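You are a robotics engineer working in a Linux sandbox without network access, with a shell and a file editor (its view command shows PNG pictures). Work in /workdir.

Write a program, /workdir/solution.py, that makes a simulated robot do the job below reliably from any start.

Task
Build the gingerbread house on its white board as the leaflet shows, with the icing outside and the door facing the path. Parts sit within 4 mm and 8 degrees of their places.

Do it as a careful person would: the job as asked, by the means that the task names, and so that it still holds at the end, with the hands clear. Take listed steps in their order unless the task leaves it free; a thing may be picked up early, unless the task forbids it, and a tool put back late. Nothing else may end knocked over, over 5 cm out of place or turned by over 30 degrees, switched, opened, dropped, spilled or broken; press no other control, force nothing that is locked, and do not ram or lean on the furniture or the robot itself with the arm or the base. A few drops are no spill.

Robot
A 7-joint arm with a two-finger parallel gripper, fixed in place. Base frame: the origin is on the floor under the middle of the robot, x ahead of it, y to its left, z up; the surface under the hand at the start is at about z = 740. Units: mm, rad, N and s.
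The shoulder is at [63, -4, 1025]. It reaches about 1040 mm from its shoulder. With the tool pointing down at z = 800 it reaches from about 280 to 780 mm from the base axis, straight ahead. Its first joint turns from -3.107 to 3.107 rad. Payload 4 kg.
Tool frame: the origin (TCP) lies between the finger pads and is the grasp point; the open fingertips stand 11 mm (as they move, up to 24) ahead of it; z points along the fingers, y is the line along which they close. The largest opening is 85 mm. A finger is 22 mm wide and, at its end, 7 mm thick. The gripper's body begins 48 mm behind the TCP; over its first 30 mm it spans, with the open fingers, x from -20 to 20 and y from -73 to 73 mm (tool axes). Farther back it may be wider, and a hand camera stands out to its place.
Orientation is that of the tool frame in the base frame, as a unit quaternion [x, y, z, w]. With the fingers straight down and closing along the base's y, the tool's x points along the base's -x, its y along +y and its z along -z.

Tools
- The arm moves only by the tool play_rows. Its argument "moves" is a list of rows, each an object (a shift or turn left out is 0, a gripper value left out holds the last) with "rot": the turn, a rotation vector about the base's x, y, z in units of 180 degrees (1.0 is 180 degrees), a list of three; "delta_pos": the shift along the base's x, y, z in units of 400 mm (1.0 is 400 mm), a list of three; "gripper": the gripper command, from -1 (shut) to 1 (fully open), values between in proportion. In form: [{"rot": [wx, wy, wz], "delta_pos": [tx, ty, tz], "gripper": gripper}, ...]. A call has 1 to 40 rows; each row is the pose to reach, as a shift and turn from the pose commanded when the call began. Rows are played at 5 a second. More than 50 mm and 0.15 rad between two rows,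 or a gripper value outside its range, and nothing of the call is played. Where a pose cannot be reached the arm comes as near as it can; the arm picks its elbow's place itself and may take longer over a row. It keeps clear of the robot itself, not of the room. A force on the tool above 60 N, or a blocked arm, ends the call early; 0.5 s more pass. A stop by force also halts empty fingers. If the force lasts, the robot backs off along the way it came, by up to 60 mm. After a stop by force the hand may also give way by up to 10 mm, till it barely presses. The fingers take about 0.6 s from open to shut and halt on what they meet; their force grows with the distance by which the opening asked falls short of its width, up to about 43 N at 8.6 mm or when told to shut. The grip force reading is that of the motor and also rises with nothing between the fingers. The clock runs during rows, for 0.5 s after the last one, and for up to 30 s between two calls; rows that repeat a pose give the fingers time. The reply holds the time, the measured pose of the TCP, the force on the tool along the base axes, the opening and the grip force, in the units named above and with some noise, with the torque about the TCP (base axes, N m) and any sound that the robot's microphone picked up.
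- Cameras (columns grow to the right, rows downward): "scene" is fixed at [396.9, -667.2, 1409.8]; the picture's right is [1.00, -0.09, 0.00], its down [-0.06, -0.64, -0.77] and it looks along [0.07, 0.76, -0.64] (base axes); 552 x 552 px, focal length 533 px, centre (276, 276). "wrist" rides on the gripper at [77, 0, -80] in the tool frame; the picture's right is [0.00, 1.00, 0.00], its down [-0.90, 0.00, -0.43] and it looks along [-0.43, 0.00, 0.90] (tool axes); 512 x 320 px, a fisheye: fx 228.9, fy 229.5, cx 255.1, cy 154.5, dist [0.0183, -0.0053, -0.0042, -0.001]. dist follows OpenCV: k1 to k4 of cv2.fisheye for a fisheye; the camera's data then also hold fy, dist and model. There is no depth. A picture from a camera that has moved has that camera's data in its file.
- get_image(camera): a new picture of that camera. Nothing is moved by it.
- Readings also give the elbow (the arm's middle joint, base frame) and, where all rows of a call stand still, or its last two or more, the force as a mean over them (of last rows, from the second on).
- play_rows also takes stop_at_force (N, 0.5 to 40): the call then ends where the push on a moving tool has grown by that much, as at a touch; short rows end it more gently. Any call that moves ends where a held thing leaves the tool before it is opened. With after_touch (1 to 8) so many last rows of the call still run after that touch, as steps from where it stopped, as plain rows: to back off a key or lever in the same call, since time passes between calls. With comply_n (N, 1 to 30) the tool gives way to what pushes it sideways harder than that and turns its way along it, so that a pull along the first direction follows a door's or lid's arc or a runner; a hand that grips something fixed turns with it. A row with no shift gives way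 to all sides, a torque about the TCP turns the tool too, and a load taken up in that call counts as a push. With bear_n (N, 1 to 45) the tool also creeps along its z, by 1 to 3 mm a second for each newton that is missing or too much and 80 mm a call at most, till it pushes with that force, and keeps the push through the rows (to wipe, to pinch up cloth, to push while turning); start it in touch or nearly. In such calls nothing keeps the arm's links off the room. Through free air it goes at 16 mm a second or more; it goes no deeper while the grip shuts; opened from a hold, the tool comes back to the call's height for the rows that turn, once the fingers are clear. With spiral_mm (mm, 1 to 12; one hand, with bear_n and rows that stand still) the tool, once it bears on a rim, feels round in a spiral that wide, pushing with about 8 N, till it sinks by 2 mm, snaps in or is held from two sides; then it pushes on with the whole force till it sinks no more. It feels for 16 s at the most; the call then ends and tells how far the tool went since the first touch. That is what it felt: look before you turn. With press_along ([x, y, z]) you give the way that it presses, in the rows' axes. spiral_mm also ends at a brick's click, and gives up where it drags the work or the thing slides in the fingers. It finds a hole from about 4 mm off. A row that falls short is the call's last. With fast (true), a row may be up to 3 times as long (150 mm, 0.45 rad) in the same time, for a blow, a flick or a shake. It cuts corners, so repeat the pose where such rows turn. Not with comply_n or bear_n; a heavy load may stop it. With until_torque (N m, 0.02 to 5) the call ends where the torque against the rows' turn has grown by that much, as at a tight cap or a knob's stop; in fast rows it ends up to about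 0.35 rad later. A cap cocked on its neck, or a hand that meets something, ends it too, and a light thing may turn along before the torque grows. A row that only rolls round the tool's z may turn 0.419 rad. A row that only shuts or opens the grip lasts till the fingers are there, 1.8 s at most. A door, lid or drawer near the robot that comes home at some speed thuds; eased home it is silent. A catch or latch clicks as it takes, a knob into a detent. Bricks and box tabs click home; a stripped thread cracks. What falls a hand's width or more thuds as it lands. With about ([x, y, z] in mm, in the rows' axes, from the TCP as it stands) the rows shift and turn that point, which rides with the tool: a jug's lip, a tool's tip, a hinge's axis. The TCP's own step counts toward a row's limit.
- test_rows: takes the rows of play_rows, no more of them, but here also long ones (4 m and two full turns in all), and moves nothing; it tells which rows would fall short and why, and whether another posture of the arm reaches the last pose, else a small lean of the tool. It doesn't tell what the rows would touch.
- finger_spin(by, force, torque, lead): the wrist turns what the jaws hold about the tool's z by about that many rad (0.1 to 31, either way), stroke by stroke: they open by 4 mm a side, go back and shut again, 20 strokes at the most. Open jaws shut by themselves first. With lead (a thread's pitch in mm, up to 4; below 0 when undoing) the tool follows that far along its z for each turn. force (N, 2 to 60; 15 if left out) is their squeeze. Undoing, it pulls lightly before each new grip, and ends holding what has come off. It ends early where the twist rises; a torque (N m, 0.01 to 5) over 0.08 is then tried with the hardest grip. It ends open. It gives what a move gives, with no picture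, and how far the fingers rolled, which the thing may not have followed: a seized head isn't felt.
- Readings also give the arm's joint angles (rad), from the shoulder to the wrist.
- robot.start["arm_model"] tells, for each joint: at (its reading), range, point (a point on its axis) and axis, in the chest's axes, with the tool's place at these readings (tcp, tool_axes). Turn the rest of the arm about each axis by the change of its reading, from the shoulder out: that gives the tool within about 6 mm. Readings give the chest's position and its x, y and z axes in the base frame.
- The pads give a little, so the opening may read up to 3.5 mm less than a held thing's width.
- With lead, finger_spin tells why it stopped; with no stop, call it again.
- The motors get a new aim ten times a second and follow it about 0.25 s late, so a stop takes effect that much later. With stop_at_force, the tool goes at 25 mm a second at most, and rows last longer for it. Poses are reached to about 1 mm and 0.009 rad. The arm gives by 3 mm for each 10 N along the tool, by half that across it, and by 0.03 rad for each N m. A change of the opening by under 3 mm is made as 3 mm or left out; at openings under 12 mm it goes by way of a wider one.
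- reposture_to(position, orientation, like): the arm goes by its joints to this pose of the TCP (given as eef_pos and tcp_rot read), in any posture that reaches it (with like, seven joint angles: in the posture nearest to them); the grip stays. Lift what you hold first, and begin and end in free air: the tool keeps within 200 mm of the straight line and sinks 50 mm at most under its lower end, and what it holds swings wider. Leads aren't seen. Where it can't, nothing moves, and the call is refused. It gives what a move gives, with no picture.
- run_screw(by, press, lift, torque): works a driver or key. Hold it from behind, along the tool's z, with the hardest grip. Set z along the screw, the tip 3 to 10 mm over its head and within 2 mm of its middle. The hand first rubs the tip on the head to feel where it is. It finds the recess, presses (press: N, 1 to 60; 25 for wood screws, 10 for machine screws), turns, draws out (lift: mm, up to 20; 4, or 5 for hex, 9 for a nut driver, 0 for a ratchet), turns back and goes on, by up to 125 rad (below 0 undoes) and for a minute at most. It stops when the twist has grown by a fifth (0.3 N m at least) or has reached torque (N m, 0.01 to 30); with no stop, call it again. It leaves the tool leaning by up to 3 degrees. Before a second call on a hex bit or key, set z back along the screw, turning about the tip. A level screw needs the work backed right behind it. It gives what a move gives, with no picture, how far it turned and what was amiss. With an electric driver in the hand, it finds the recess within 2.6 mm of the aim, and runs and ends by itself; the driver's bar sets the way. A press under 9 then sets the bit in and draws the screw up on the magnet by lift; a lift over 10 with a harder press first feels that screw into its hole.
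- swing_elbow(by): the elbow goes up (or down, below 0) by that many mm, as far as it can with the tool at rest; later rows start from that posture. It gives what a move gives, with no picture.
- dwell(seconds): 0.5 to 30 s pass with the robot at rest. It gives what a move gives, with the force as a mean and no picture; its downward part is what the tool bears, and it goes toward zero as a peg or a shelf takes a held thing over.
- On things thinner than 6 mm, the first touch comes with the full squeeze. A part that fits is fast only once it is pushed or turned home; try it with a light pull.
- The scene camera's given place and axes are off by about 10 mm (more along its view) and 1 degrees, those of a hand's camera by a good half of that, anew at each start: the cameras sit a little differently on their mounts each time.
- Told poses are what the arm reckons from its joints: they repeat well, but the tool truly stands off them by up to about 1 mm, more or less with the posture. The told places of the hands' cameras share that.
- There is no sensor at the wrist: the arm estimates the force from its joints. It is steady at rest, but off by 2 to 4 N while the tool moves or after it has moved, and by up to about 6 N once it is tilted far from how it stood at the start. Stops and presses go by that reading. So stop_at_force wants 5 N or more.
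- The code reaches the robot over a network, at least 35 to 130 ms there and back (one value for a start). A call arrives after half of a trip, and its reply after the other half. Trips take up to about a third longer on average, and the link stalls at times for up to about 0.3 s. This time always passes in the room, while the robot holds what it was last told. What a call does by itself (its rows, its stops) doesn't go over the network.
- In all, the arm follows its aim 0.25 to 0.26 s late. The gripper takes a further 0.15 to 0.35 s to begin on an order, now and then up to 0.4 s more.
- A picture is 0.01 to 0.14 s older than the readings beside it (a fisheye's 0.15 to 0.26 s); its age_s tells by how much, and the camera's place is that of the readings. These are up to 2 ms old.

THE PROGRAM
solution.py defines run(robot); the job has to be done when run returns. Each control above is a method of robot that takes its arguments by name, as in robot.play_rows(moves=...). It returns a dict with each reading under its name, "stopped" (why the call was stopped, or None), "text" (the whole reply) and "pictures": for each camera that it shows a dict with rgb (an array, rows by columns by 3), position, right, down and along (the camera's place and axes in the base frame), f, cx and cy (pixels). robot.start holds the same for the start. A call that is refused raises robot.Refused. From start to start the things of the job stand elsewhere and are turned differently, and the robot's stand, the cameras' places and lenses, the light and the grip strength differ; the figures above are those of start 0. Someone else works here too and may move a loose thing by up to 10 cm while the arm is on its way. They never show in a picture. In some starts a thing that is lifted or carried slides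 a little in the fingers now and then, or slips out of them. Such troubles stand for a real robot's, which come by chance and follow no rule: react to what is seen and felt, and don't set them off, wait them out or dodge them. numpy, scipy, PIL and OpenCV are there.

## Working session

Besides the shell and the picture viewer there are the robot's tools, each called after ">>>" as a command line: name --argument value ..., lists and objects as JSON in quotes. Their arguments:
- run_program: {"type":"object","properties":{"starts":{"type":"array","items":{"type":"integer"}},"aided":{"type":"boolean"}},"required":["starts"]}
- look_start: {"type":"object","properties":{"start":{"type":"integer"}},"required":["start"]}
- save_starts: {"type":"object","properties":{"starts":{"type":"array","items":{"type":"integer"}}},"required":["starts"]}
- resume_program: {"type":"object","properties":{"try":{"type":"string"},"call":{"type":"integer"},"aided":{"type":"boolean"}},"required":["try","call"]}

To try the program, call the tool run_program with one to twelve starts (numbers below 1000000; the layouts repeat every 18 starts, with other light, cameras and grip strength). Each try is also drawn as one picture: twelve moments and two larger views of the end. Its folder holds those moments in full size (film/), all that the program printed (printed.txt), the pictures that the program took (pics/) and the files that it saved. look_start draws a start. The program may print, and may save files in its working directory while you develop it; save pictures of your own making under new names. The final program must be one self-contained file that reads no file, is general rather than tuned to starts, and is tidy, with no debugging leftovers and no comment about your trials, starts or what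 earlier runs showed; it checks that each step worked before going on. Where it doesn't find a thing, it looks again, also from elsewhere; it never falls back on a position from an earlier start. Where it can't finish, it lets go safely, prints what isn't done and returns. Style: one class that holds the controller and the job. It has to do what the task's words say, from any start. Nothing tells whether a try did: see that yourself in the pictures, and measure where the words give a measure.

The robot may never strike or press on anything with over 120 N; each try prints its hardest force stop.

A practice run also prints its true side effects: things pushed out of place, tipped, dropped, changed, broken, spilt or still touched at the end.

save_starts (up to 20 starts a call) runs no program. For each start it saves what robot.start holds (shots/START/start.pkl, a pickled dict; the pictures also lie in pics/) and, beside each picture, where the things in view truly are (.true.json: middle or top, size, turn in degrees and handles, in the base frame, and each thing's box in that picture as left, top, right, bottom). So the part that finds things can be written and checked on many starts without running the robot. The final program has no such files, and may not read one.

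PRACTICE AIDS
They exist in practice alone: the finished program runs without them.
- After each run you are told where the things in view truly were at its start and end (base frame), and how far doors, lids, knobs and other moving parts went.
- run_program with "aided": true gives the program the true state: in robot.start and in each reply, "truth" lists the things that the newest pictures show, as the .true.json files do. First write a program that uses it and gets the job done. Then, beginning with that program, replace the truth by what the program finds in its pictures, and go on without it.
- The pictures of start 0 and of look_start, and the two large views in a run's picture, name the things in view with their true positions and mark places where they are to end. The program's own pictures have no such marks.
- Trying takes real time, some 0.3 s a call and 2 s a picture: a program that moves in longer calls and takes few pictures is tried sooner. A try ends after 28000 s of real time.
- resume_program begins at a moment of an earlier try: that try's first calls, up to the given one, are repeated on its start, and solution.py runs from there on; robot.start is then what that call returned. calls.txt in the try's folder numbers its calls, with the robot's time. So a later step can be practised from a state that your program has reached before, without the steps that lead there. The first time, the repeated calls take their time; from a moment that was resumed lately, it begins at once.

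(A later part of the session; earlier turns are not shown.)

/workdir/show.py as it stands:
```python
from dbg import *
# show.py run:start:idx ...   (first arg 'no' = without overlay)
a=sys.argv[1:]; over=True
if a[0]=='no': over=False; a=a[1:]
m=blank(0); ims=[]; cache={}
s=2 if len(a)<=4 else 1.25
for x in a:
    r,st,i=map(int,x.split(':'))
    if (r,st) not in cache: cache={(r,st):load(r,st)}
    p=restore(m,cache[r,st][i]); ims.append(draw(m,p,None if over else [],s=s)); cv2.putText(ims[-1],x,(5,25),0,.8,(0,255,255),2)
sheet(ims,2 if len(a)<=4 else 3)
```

```bash
cd /workdir && python ev.py 26 45 | cut -c1-190; grep -n "carry stick" runs/026_start45/dev.txt
```

```text
===== runs/026_start45/dev.txt
                            short None [ 1.9 -0.6 -1.2] [-21.59 40.54 -10.19 2.29 2.37 -72.62]
                            short None [ 1.8 -0.7 -0.9] [ -34.12 74.38 -15.66 3.28 6.49 -132.62]
                            short None [ 1.5 -0.7 -1.3] [ 5.96 -13.2 13.18 -2.54 -1.07 -30.6 ]
#5 c19 t=78 survey          carry window gable 23.99 
#9 c30 t=104 take           side 0.38 
#17 c46 t=125 release       carry wall 0.27 
#31 c75 t=164 release       carry wall 29.89 
#37 c88 t=181 take          side 0.50 
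                            side 0.49 
#39 c92 t=196 approach      side 0.38 
#45 c105 t=212 release      carry door gable 5.24 
#59 c134 t=251 release      carry roof 12.27 
#73 c164 t=290 release      carry roof 50.58 
#88 c198 t=343 release      carry chimney 56.82 
#90 c202 t=352 approach     track chimney 0.36 1.00 [-0.13 0.06 0.2 0. -0. 0.65]
#91 c204 t=354 approach     track chimney 0.36 1.00 [-0.36 0.26 -0.01 0. -0. 0.17]
#92 c207 t=357 reach        track chimney 0.35 0.99 [ 0.23 -0.37 0.04 0. -0. -0.07]
#100 c221 t=377 put         relax [ 2.1 -0.7 5.8] [-1.73 -0.18 2.73 0.03 -0.04 -0.06]
#104 c230 t=390 release     carry tree 2.75 
#118 c260 t=437 release     carry tree 7.45 
#126 c276 t=464 approach    choose tree [0.32 0.79 0.77 0.76 0.74 0.35] True [-1.92 0.91 -8.57 -1.24 -0.54 -1.7 ]
#132 c289 t=480 release     carry stick 7.23 
#138 c302 t=497 take        TEXT 304 heard: thud
                            TEXT 304 stopped in row 21: the held thing left the tool; the commanded pose is now the measured one
                            short stopped in row 21: the held thing left the tool; the commanded pose is now the measured one [2.6 0.1 0.6] [-0.07 0.17 -0.12 -0.34 0.05 0.13]
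#140 c305 t=503 approach    dropped stick
#141 c308 t=508 recover     present stick 0.07 0.42 [ 0.08 0.08 0.01 -1.2 1.23 0. ]
#143 c311 t=513 recover     track tray 0.61 0.65 [ 0.27 -0.53 -1.37 0.03 -0. -0.04]
                            present stick 0.14 0.41 [ 0.12 -0.16 0.02 2.45 1.74 0.01]
#146 c317 t=530 rummage     tumbled stick None []
#149 c323 t=558 rummage     track tray 0.95 0.39 [ 1.24 -0. -0.6 -0.01 0.04 0.15]
                            tumbled stick [585.29 -43.86 746.2 88.99 -3.11 -41.76] [1.68 1.69]
                            carry stick 8.83 
#161 c345 t=606 put         relax [1.8 0. 5.7] [-0.51 -1.17 2.62 0.26 -0.15 -0.14]
#165 c354 t=617 release     carry stick 82.12 
#171 c366 t=650 reach       track stick 0.59 0.64 [-0.52 -0.06 1.88 -0.66 0.16 -0. ]
#180 c382 t=679 put         short touch [ 3.3 -0.2 0.7] [-11.36 -0.4 6.75 -0.19 -0.23 -0.02]
#182 c386 t=684 sink        sunk stick [-0.89 0.1 10.69 -1.2 -0.06 0.46] [ 3.3 -0.2 0.7]
                            relax [ 4. -1.3 7.8] [-3.46 -0.28 2.68 -0.13 -0.32 0.19]
#184 c391 t=692 sink        sunk stick [ 0.33 -0.24 3.39 -0.43 -0.5 0.12] [ 6.5 -1.1 0.5]
                            relax [ 5.6 -1.8 8.7] [-3.9 -1.7 2. 0.31 -0.25 0.19]
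                            relax [ 3.9 -0.6 7.6] [-3.56 0.1 1.9 0.2 -0.41 0.03]
#186 c397 t=702 sink        sunk stick [-0.03 -0.45 3.51 -0.62 0.88 -0.15] [ 5.4 -1.1 3.3]
#188 c401 t=708 release     present stick 0.35 0.60 [ 0.2 -0.04 0.01 0.56 2.9 -0.01]
#190 c405 t=719 recover     present stick 0.00 0.05 [0. 0. 0. 0. 0. 0.]
#193 c411 t=738 rummage     tumbled stick None []
#196 c417 t=767 rummage     track tray 1.00 0.37 [-0.74 0. -1.27 0.04 0.04 0.23]
                            tumbled stick None []
#199 c423 t=797 rummage     tumbled stick None []
#202 c429 t=827 rummage     track tray 0.07 0.00 [-0. 0.61 -0.74 -0.04 0.02 -0.36]
                            tumbled stick None []
                           Stopped: the stick has fallen and is nowhere to be seen.
                           Not done: stick.
401:   carry stick 7.23 [  1.3   -2.26  76.27 180.   -10.   120.  ] [606.13 -21.52 749.49  -0.09   0.13 -12.64]
513:   carry stick 8.83 [ -0.    -2.6   76.27 180.   -10.    90.  ] [605.48 -21.82 749.06   0.02  -0.16 -12.78]
565:   carry stick 82.12 [  0.    21.24  38.85 180.   -58.99 -90.  ] [675.83 -37.28 749.3   -0.11  -0.27 -12.57]
```

```bash
cd /workdir && sed -n '401,440p;565,680p' runs/026_start45/dev.txt | grep -v -E "guess|   choose (tree|wall|door|window|roof|chimney)" | cut -c1-210
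```

```text
   carry stick 7.23 [  1.3   -2.26  76.27 180.   -10.   120.  ] [606.13 -21.52 749.49  -0.09   0.13 -12.64]
#134 c293 t=488 approach wrist real=574 q=[-0.3  1.  -0.   0.6 -0.1  1.4  0.8]
   track tray 0.79 0.82 [-0.55  0.52  0.48  0.23 -0.02  0.19]
#135 c295 t=490 approach wrist real=576 q=[-0.3  1.  -0.   0.9 -0.1  1.1  0.8]
   track tray 0.75 0.84 [ 1.12 -0.29  0.2  -0.07  0.03  0.07]
   choose stick [0.64] False [ 0.07  0.08  0.06  0.17 -0.07  0.  ]
#136 c298 t=493 reach wrist real=579 q=[-0.3  1.  -0.   0.9 -0.1  1.1  0.8]
   track tray 0.82 0.83 [-0.69  0.03  0.2  -0.08 -0.05 -0.13]
   gripped stick 15.90 11.30 [-0.95  0.55 -1.03 -0.06  0.14 -0.48]
#137 c300 t=496 grip wrist real=583 q=[-0.3  1.  -0.   0.9 -0.1  1.1  0.8]
     TRUTH stick [741.0, -157.0, 781.0] -93.0 1 mine-true [-0.  -0.7  0.6]
#138 c302 t=497 take wrist real=585 q=[-0.3  1.  -0.   0.9 -0.1  1.1  0.8]
     TRUTH stick [741.0, -158.0, 809.0] -93.0 0 mine-true [0.  0.2 0.6]
   side 0.86 [-9.51  5.04  9.19 -0.56 -0.   -0.32]
   choose stick [0.7] False [-0.03 -0.31 -0.68 -0.09  0.27 -0.  ]
   TEXT 304 heard: thud
   TEXT 304 stopped in row 21: the held thing left the tool; the commanded pose is now the measured one
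   short stopped in row 21: the held thing left the tool; the commanded pose is now the measured one [2.6 0.1 0.6] [-0.07  0.17 -0.12 -0.34  0.05  0.13]
#140 c305 t=503 approach wrist real=592 q=[-0.3  0.6 -0.2  1.2 -0.   1.4  1.4]
     TRUTH stick [568.0, -73.0, 747.0] 139.0 87 mine-true [ 38.1  51.5 222.3]
   dropped stick
#141 c308 t=508 recover wrist real=596 q=[ 0.3  0.6 -0.2  1.3  0.4  1.3  1.3]
     TRUTH stick [563.0, -69.0, 747.0] 140.0 87 mine-true [43.2 47.5 37.4]
   track board 0.78 0.73 [-0.08 -0.94 -0.2   0.06 -0.42 -0.15]
   side 0.90 [-7.2   4.98  9.37 -0.56 -0.11 -0.19]
   choose stick [nan] False [ 0.09  0.09  0.01 -1.39  1.38  0.  ]
   present stick 0.07 0.42 [ 0.08  0.08  0.01 -1.2   1.23  0.  ]
#143 c311 t=513 recover wrist real=604 q=[ 0.   0.9 -0.2  0.9  0.4  1.4  1.6]
     TRUTH stick [563.0, -69.0, 747.0] 140.0 87 mine-true [177.9 -88.4  34.7]
   choose stick [0.17 0.14 0.14 0.11 0.11 0.09 0.14 0.14] False [ 0.12 -0.16  0.02  2.45  1.74  0.01]
   track tray 0.61 0.65 [ 0.27 -0.53 -1.37  0.03 -0.   -0.04]
   carry stick 82.12 [  0.    21.24  38.85 180.   -58.99 -90.  ] [675.83 -37.28 749.3   -0.11  -0.27 -12.57]
#167 c359 t=642 approach wrist real=777 q=[-0.2  0.4  0.3  1.8 -0.8  0.9 -1.3]
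   side 0.86 [-6.21 12.79 11.41 -0.12 -0.17 -0.1 ]
   track stick 0.85 0.87 [-0.59  0.11  0.1  -0.01  0.93 -0.  ]
#169 c362 t=645 approach wrist real=780 q=[-0.3  0.6  0.3  1.9 -1.1  0.7 -0.9]
   side 0.86 [-5.94 13.02 10.86 -0.11 -0.18 -0.07]
   track stick 0.86 0.86 [-0.03 -0.25 -0.24 -0.31 -0.02 -0.  ]
#171 c366 t=650 reach wrist real=785 q=[-0.3  0.8  0.2  1.9 -1.3  0.6 -0.7]
   side 0.85 [-5.65 13.01 11.41 -0.11 -0.2  -0.06]
   track stick 0.59 0.64 [-0.52 -0.06  1.88 -0.66  0.16 -0.  ]
   gripped stick 7.60 42.90 [-1.18 -0.69  1.6  -0.22 -0.64  0.22]
#173 c369 t=653 grip wrist real=789 q=[-0.3  0.8  0.2  1.9 -1.3  0.6 -0.7]
     TRUTH stick [563.0, -70.0, 747.0] 140.0 87 mine-true [-2.1 -1.4  0.3]
#174 c371 t=654 take wrist real=792 q=[-0.3  0.7  0.2  1.9 -1.2  0.7 -0.8]
     TRUTH stick [563.0, -70.0, 775.0] 140.0 87 mine-true [-3.7 -0.9  0.5]
   side 0.85 [-5.55 13.07 11.57 -0.1  -0.21 -0.06]
   choose stick [0.55 0.43 0.14 0.13 0.08 0.13] False [ 0.51  0.15  0.01 -0.86  0.06  0.  ]
#176 c375 t=671 approach wrist real=810 q=[-0.7  1.  -0.5  1.  -0.6  1.4  1.9]
     TRUTH stick [676.0, -33.0, 966.0] 2.0 3 mine-true [-0.3 -3.7  2.7]
   track board 0.86 0.80 [-0.03 -0.65  1.34  0.21  0.38 -0.26]
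   side 0.86 [-6.42  6.74 10.1  -0.41 -0.15 -0.07]
   choose stick [0.62] False [ 0.42 -1.45 -1.59  1.81  0.09  0.  ]
#178 c378 t=675 approach wrist real=817 q=[-0.7  1.2 -0.5  1.1 -0.6  1.2  2.1]
     TRUTH stick [676.0, -35.0, 816.0] 2.0 2 mine-true [-0.3 -3.   4.2]
   track board 0.74 0.78 [ 0.46  0.5  -0.45 -0.06 -0.02  0.19]
   side 0.88 [-8.06  6.05  9.91 -0.47 -0.08 -0.19]
   choose stick [0.46 0.35 0.35 0.19 0.31 0.34] False [ 0.41 -0.76  0.33  1.43 -0.1   0.  ]
#180 c382 t=679 put wrist real=824 q=[-0.7  1.3 -0.5  1.1 -0.6  1.2  2.2]
     TRUTH stick [677.0, -35.0, 795.0] 2.0 2 mine-true [-1.1 -2.4  3.5]
   track board 0.71 0.73 [-0.18  0.07 -0.48  0.03 -0.09 -0.06]
   side 0.88 [-8.35  6.99 10.47 -0.43 -0.05 -0.2 ]
   choose stick [0.4  0.17 0.16 0.13 0.2  0.44] False [ -0.88   0.14 -27.03   0.24  -0.2    0.  ]
   entry stick [-0.11  0.11 14.98 -0.29 -0.34 -0.23]
   short stopped in row 6: the force on the tool changed by as much as was asked; the commanded pose now lies on the row's line, as far along as the tool got [ 3.3 -0.2  0.7] [-11.36  -0.4    6.75  -0.19  -0.23
#182 c386 t=684 sink wrist real=832 q=[-0.7  1.3 -0.5  1.1 -0.6  1.2  2.2]
     TRUTH stick [676.0, -35.0, 792.0] 2.0 5 mine-true [-0.1 -2.5  4.6]
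   track board 0.70 0.73 [-0.17 -0.02 -1.69  0.21 -0.05 -0.36]
   side 0.84 [-8.87  9.52 11.42 -0.33 -0.   -0.13]
   choose stick [0.23 0.17 0.13 0.29 0.28 0.28] False [  0.15   1.28 -16.36  -1.14  -0.22   0.  ]
   sunk stick [-0.89  0.1  10.69 -1.2  -0.06  0.46] [ 3.3 -0.2  0.7]
   relax [ 4.  -1.3  7.8] [-3.46 -0.28  2.68 -0.13 -0.32  0.19]
#184 c391 t=692 sink wrist real=849 q=[-0.7  1.3 -0.5  1.1 -0.6  1.2  2.2]
     TRUTH stick [676.0, -34.0, 785.0] 2.0 6 mine-true [-0.8 -4.2  0.9]
   track board 0.64 0.74 [ 0.36 -0.13  1.84 -0.26  0.1   0.31]
   side 0.89 [-8.9   6.79 10.12 -0.43 -0.03 -0.19]
   choose stick [0.14 0.12 0.14 0.37 0.35 0.07] False [ -0.21   1.55 -14.68  -1.49   0.21   0.  ]
   sunk stick [ 0.33 -0.24  3.39 -0.43 -0.5   0.12] [ 6.5 -1.1  0.5]
   relax [ 5.6 -1.8  8.7] [-3.9  -1.7   2.    0.31 -0.25  0.19]
   relax [ 3.9 -0.6  7.6] [-3.56  0.1   1.9   0.2  -0.41  0.03]
#186 c397 t=702 sink wrist real=870 q=[-0.7  1.3 -0.5  1.1 -0.6  1.2  2.2]
     TRUTH stick [676.0, -34.0, 785.0] 1.0 7 mine-true [-0.6 -3.2  2.7]
   track board 0.63 0.73 [-0.19  0.15  0.05 -0.01  0.   -0.04]
   side 0.88 [-9.17  6.35 10.13 -0.47 -0.01 -0.21]
   choose stick [0.24 0.16 0.12 0.21 0.29 0.16] False [ -0.24   0.02 -19.58   0.15  -0.05   0.  ]
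   sunk stick [-0.03 -0.45  3.51 -0.62  0.88 -0.15] [ 5.4 -1.1  3.3]
#188 c401 t=708 release wrist real=882 q=[-0.7  1.2 -0.5  1.1 -0.6  1.2  2.1]
     TRUTH stick [671.0, -34.0, 785.0] 4.0 12 mine-true [ 4.7 -3.5 -0.5]
   choose stick [0.11 0.11 0.06 0.23 0.17 0.21 0.16 0.12] False [ 2.22  0.2  -1.31  1.89  5.67  0.1 ]
   track board 0.79 0.79 [ 0.12  0.08 -0.2   0.03  0.05  0.12]
   side 0.88 [-9.78  6.33  9.81 -0.47  0.02 -0.25]
   choose stick [0.11 0.11 0.06 0.23 0.17 0.21 0.16 0.12] False [ 2.22  0.2  -1.31  1.89  5.67  0.1 ]
   choose stick [0.69] False [0.02 0.   0.2  0.01 0.28 0.  ]
   present stick 0.35 0.60 [ 0.2  -0.04  0.01  0.56  2.9  -0.01]
#190 c405 t=719 recover wrist real=893 q=[ 0.1  0.5 -0.3  1.5  0.4  1.1  1.8]
   track board 0.89 0.73 [-0.38 -0.02 -0.43 -0.   -0.31  0.04]
   side 0.88 [-7.91  8.79 10.97 -0.35 -0.06 -0.16]
   choose stick [nan] False [0. 0. 0. 0. 0. 0.]
   choose stick [0.76] False [ 0.08 -0.04  0.01  0.53  1.28  0.  ]
   present stick 0.00 0.05 [0. 0. 0. 0. 0. 0.]
#192 c408 t=726 rummage wrist real=899 q=[ 0.3  0.9 -0.1  0.7  0.3  1.6  1.2]
#193 c411 t=738 rummage wrist real=906 q=[-0.   0.9  0.3  0.8 -0.3  1.5 -1. ]
     TRUTH stick [671.0, -34.0, 785.0] 4.0 12 mine-true [-65.5  12.4  -1.3]
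   track board 0.83 0.80 [ 0.73 -0.41  1.13  0.02  0.32 -0.08]
   track rack 0.92 0.53 [-0.78 -1.26 -0.19  0.   -0.01 -0.76]
   track tray 0.96 0.92 [-2.14  0.94  0.49  0.   -0.09  0.28]
   side 0.88 [-5.72  2.99  7.57 -0.64 -0.23 -0.24]
```

```bash
cd /workdir && python show.py no 26:45:149 26:45:174 26:45:175 26:45:177 26:45:180 26:45:182 26:45:186 26:45:188 26:45:190
```

```text
(no output)
```

View /workdir/v/a.png

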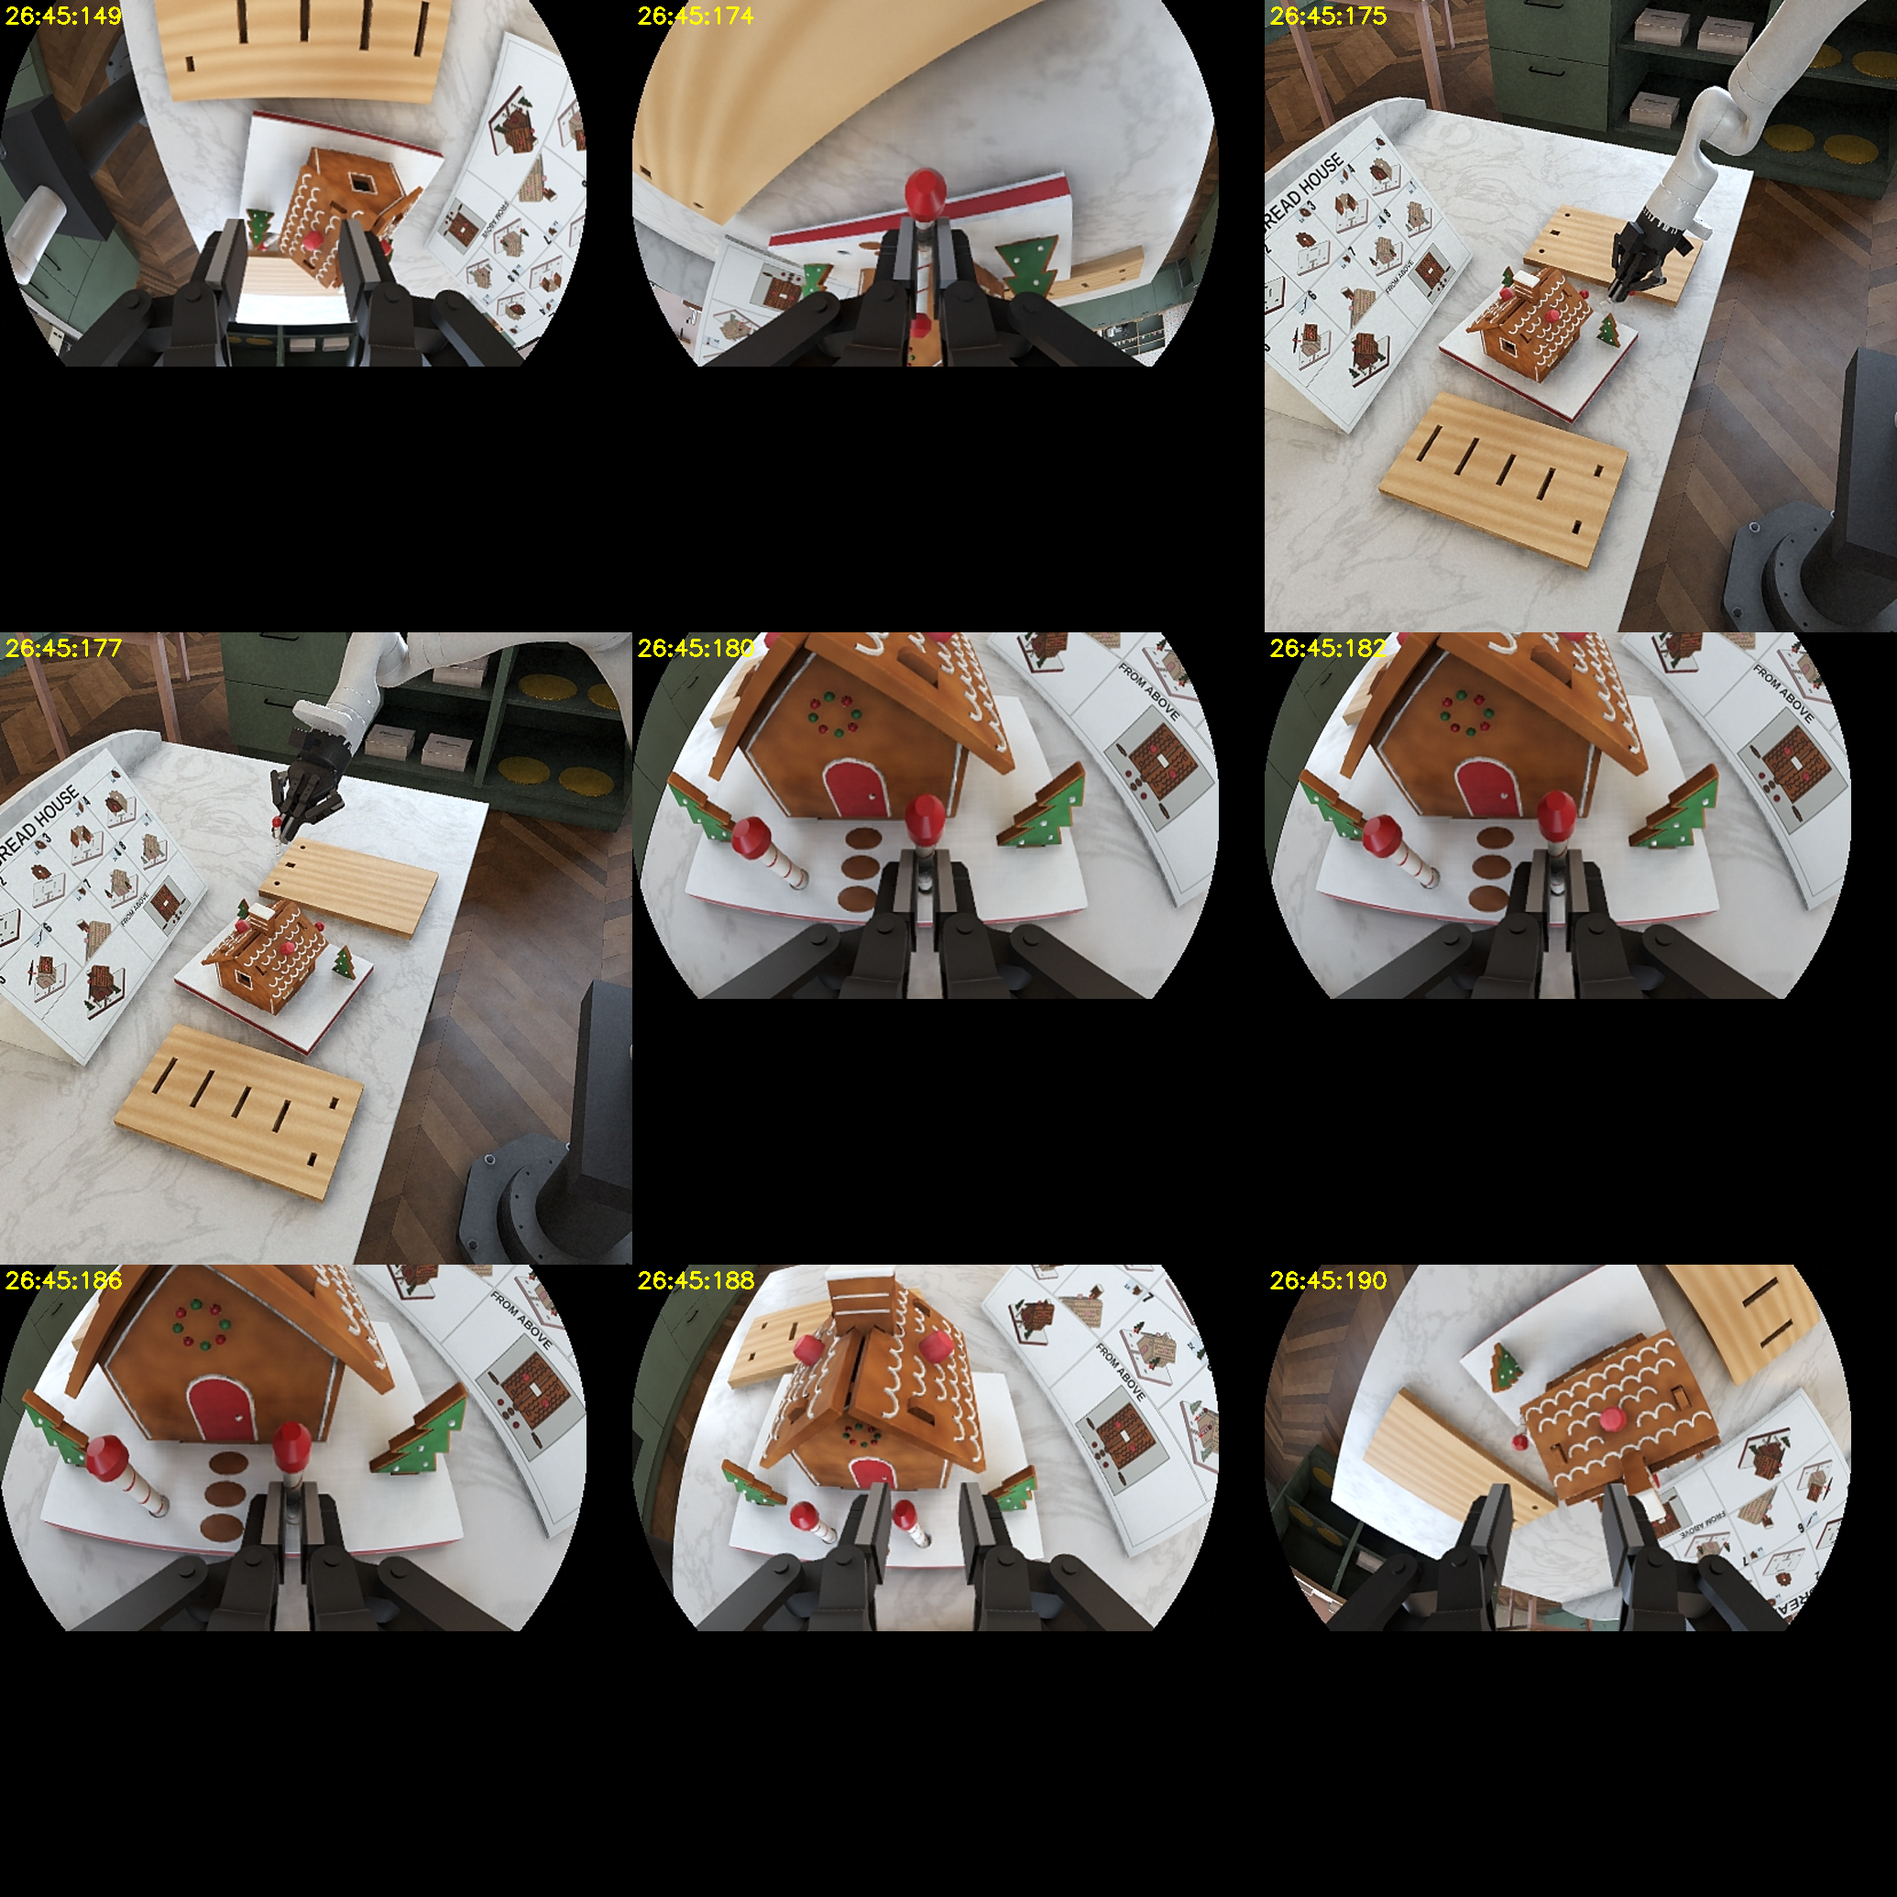

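```bash
cd /workdir && echo "pass" > hook.py && echo '["026_start45", 141]' > resume.json && sed -n '303,309p;366,372p' runs/026_start45/calls.txt | cut -c1-200
```

```text
303 497.4 s get_image
304 502.6 s play_rows
305 502.6 s get_image
306 504.6 s play_rows
307 507.6 s play_rows
308 507.7 s get_image
309 508.4 s get_image
366 650.0 s get_image
367 650.0 s get_image
368 652.8 s play_rows
369 652.8 s get_image
370 654.4 s play_rows
371 654.5 s get_image
372 654.5 s get_image
```

>>> resume_program --try "026_start45" --call 308

```text
start 45: the program ran to its end; ended at 508 s after 1 calls; force stops 0; side effects: none; picture: runs/027_start45/film.png
truly, at the start (base frame, mm): slotted house board middle [659.0, 48.0, 750.0], turned -13.0 degrees; gingerbread window gable middle [731.0, 280.0, 807.0], turned -90.0 degrees; gingerbread door gable middle [671.0, 280.0, 807.0], turned -90.0 degrees; gingerbread wall middle [611.0, 280.0, 783.0], turned -90.0 degrees; gingerbread roof middle [653.0, -213.0, 768.0], turned -93.0 degrees; gingerbread fir tree middle [491.0, 323.0, 784.0], turned -90.0 degrees; peppermint stick middle [741.0, -157.0, 781.0], turned -93.0 degrees; gingerbread wall middle [551.0, 281.0, 783.0], turned -90.0 degrees; gingerbread roof middle [510.0, -240.0, 768.0], turned 86.0 degrees; gingerbread fir tree middle [491.0, 239.0, 784.0], turned -90.0 degrees; peppermint stick middle [735.0, -277.0, 781.0], turned -93.0 degrees; gingerbread chimney middle [885.0, -223.0, 767.0], turned -138.0 degrees; roof rack middle [614.0, -211.0, 748.0], turned -93.0 degrees
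truly, at the end (base frame, mm): slotted house board middle [659.0, 48.0, 750.0], turned -13.0 degrees; gingerbread window gable middle [675.0, 118.0, 811.0], turned 168.0 degrees; gingerbread door gable middle [651.0, 14.0, 811.0], turned -13.0 degrees; gingerbread roof middle [622.0, 75.0, 851.0], turned -103.0 degrees; gingerbread fir tree middle [744.0, -27.0, 788.0], turned -13.0 degrees; peppermint stick middle [563.0, -69.0, 747.0], turned 140.0 degrees; gingerbread wall middle [613.0, 77.0, 787.0], turned -102.0 degrees; gingerbread roof middle [704.0, 57.0, 851.0], turned 77.0 degrees; gingerbread fir tree middle [550.0, 17.0, 788.0], turned -13.0 degrees; peppermint stick middle [735.0, -277.0, 781.0], turned -93.0 degrees; gingerbread chimney middle [663.0, 66.0, 882.0], turned -13.0 degrees; wall rack middle [611.0, 280.0, 748.0], turned -90.0 degrees; roof rack middle [614.0, -211.0, 748.0], turned -93.0 degrees; leaflet middle [956.0, 96.0, 873.0], turned -89.0 degrees
```

```bash
cd /workdir && grep -E "side effects|broken" -r runs/027_start45/*.txt runs/026_start45/*.txt | head; ls runs/026_start45; echo '["026_start45", 174]' > resume.json
```

```text
calls.txt
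dev.txt
film
film.png
log.pkl
pics
printed.txt
solution.py
```

>>> resume_program --try "026_start45" --call 382

```text
start 45: the program ran to its end; ended at 680 s after 1 calls; force stops 0; side effects: wj stick0 broken; wj stick0 is still touched; picture: runs/028_start45/film.png
truly, at the start (base frame, mm): slotted house board middle [659.0, 48.0, 750.0], turned -13.0 degrees; gingerbread window gable middle [731.0, 280.0, 807.0], turned -90.0 degrees; gingerbread door gable middle [671.0, 280.0, 807.0], turned -90.0 degrees; gingerbread wall middle [611.0, 280.0, 783.0], turned -90.0 degrees; gingerbread roof middle [653.0, -213.0, 768.0], turned -93.0 degrees; gingerbread fir tree middle [491.0, 323.0, 784.0], turned -90.0 degrees; peppermint stick middle [741.0, -157.0, 781.0], turned -93.0 degrees; gingerbread wall middle [551.0, 281.0, 783.0], turned -90.0 degrees; gingerbread roof middle [510.0, -240.0, 768.0], turned 86.0 degrees; gingerbread fir tree middle [491.0, 239.0, 784.0], turned -90.0 degrees; peppermint stick middle [735.0, -277.0, 781.0], turned -93.0 degrees; gingerbread chimney middle [885.0, -223.0, 767.0], turned -138.0 degrees; roof rack middle [614.0, -211.0, 748.0], turned -93.0 degrees
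truly, at the end (base frame, mm): slotted house board middle [659.0, 48.0, 750.0], turned -13.0 degrees; gingerbread window gable middle [675.0, 118.0, 811.0], turned 168.0 degrees; gingerbread door gable middle [651.0, 14.0, 811.0], turned -13.0 degrees; gingerbread roof middle [622.0, 75.0, 851.0], turned -103.0 degrees; gingerbread fir tree middle [744.0, -27.0, 788.0], turned -13.0 degrees; peppermint stick middle [676.0, -36.0, 795.0], turned -3.0 degrees; gingerbread wall middle [613.0, 77.0, 787.0], turned -102.0 degrees; gingerbread roof middle [704.0, 57.0, 851.0], turned 77.0 degrees; gingerbread fir tree middle [550.0, 17.0, 788.0], turned -13.0 degrees; peppermint stick middle [607.0, -22.0, 785.0], turned 2.0 degrees; gingerbread chimney middle [663.0, 66.0, 882.0], turned -13.0 degrees; roof rack middle [614.0, -211.0, 748.0], turned -93.0 degrees; leaflet middle [956.0, 96.0, 873.0], turned -89.0 degrees; wall rack middle [611.0, 280.0, 748.0], turned -90.0 degrees
```

>>> resume_program --try "026_start45" --call 367

```text
start 45: the program ran to its end; ended at 650 s after 1 calls; force stops 0; side effects: none; picture: runs/029_start45/film.png
truly, at the start (base frame, mm): slotted house board middle [659.0, 48.0, 750.0], turned -13.0 degrees; gingerbread window gable middle [731.0, 280.0, 807.0], turned -90.0 degrees; gingerbread door gable middle [671.0, 280.0, 807.0], turned -90.0 degrees; gingerbread wall middle [611.0, 280.0, 783.0], turned -90.0 degrees; gingerbread roof middle [653.0, -213.0, 768.0], turned -93.0 degrees; gingerbread fir tree middle [491.0, 323.0, 784.0], turned -90.0 degrees; peppermint stick middle [741.0, -157.0, 781.0], turned -93.0 degrees; gingerbread wall middle [551.0, 281.0, 783.0], turned -90.0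 degrees; gingerbread roof middle [510.0, -240.0, 768.0], turned 86.0 degrees; gingerbread fir tree middle [491.0, 239.0, 784.0], turned -90.0 degrees; peppermint stick middle [735.0, -277.0, 781.0], turned -93.0 degrees; gingerbread chimney middle [885.0, -223.0, 767.0], turned -138.0 degrees; roof rack middle [614.0, -211.0, 748.0], turned -93.0 degrees
truly, at the end (base frame, mm): slotted house board middle [659.0, 48.0, 750.0], turned -13.0 degrees; gingerbread window gable middle [675.0, 118.0, 811.0], turned 168.0 degrees; gingerbread door gable middle [651.0, 14.0, 811.0], turned -13.0 degrees; gingerbread roof middle [622.0, 75.0, 851.0], turned -103.0 degrees; gingerbread fir tree middle [744.0, -27.0, 788.0], turned -13.0 degrees; peppermint stick middle [563.0, -69.0, 747.0], turned 140.0 degrees; gingerbread wall middle [613.0, 77.0, 787.0], turned -102.0 degrees; gingerbread roof middle [704.0, 57.0, 851.0], turned 77.0 degrees; gingerbread fir tree middle [550.0, 17.0, 788.0], turned -13.0 degrees; peppermint stick middle [607.0, -22.0, 785.0], turned -24.0 degrees; gingerbread chimney middle [663.0, 66.0, 882.0], turned -13.0 degrees; roof rack middle [614.0, -211.0, 748.0], turned -93.0 degrees; wall rack middle [611.0, 280.0, 748.0], turned -90.0 degrees; leaflet middle [956.0, 96.0, 873.0], turned -89.0 degrees
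```

>>> resume_program --try "026_start45" --call 369

```text
start 45: the program ran to its end; ended at 653 s after 1 calls; force stops 0; side effects: wj stick0 broken; wj stick0 is still touched; picture: runs/030_start45/film.png
truly, at the start (base frame, mm): slotted house board middle [659.0, 48.0, 750.0], turned -13.0 degrees; gingerbread window gable middle [731.0, 280.0, 807.0], turned -90.0 degrees; gingerbread door gable middle [671.0, 280.0, 807.0], turned -90.0 degrees; gingerbread wall middle [611.0, 280.0, 783.0], turned -90.0 degrees; gingerbread roof middle [653.0, -213.0, 768.0], turned -93.0 degrees; gingerbread fir tree middle [491.0, 323.0, 784.0], turned -90.0 degrees; peppermint stick middle [741.0, -157.0, 781.0], turned -93.0 degrees; gingerbread wall middle [551.0, 281.0, 783.0], turned -90.0 degrees; gingerbread roof middle [510.0, -240.0, 768.0], turned 86.0 degrees; gingerbread fir tree middle [491.0, 239.0, 784.0], turned -90.0 degrees; peppermint stick middle [735.0, -277.0, 781.0], turned -93.0 degrees; gingerbread chimney middle [885.0, -223.0, 767.0], turned -138.0 degrees; roof rack middle [614.0, -211.0, 748.0], turned -93.0 degrees
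truly, at the end (base frame, mm): slotted house board middle [659.0, 48.0, 750.0], turned -13.0 degrees; gingerbread window gable middle [675.0, 118.0, 811.0], turned 168.0 degrees; gingerbread door gable middle [651.0, 14.0, 811.0], turned -13.0 degrees; gingerbread roof middle [622.0, 75.0, 851.0], turned -103.0 degrees; gingerbread fir tree middle [744.0, -27.0, 788.0], turned -13.0 degrees; peppermint stick middle [563.0, -70.0, 747.0], turned 140.0 degrees; gingerbread wall middle [613.0, 77.0, 787.0], turned -102.0 degrees; gingerbread roof middle [704.0, 57.0, 851.0], turned 77.0 degrees; gingerbread fir tree middle [550.0, 17.0, 788.0], turned -13.0 degrees; peppermint stick middle [607.0, -22.0, 785.0], turned -24.0 degrees; gingerbread chimney middle [663.0, 66.0, 882.0], turned -13.0 degrees; roof rack middle [614.0, -211.0, 748.0], turned -93.0 degrees; wall rack middle [611.0, 280.0, 748.0], turned -90.0 degrees; leaflet middle [956.0, 96.0, 873.0], turned -89.0 degrees
```

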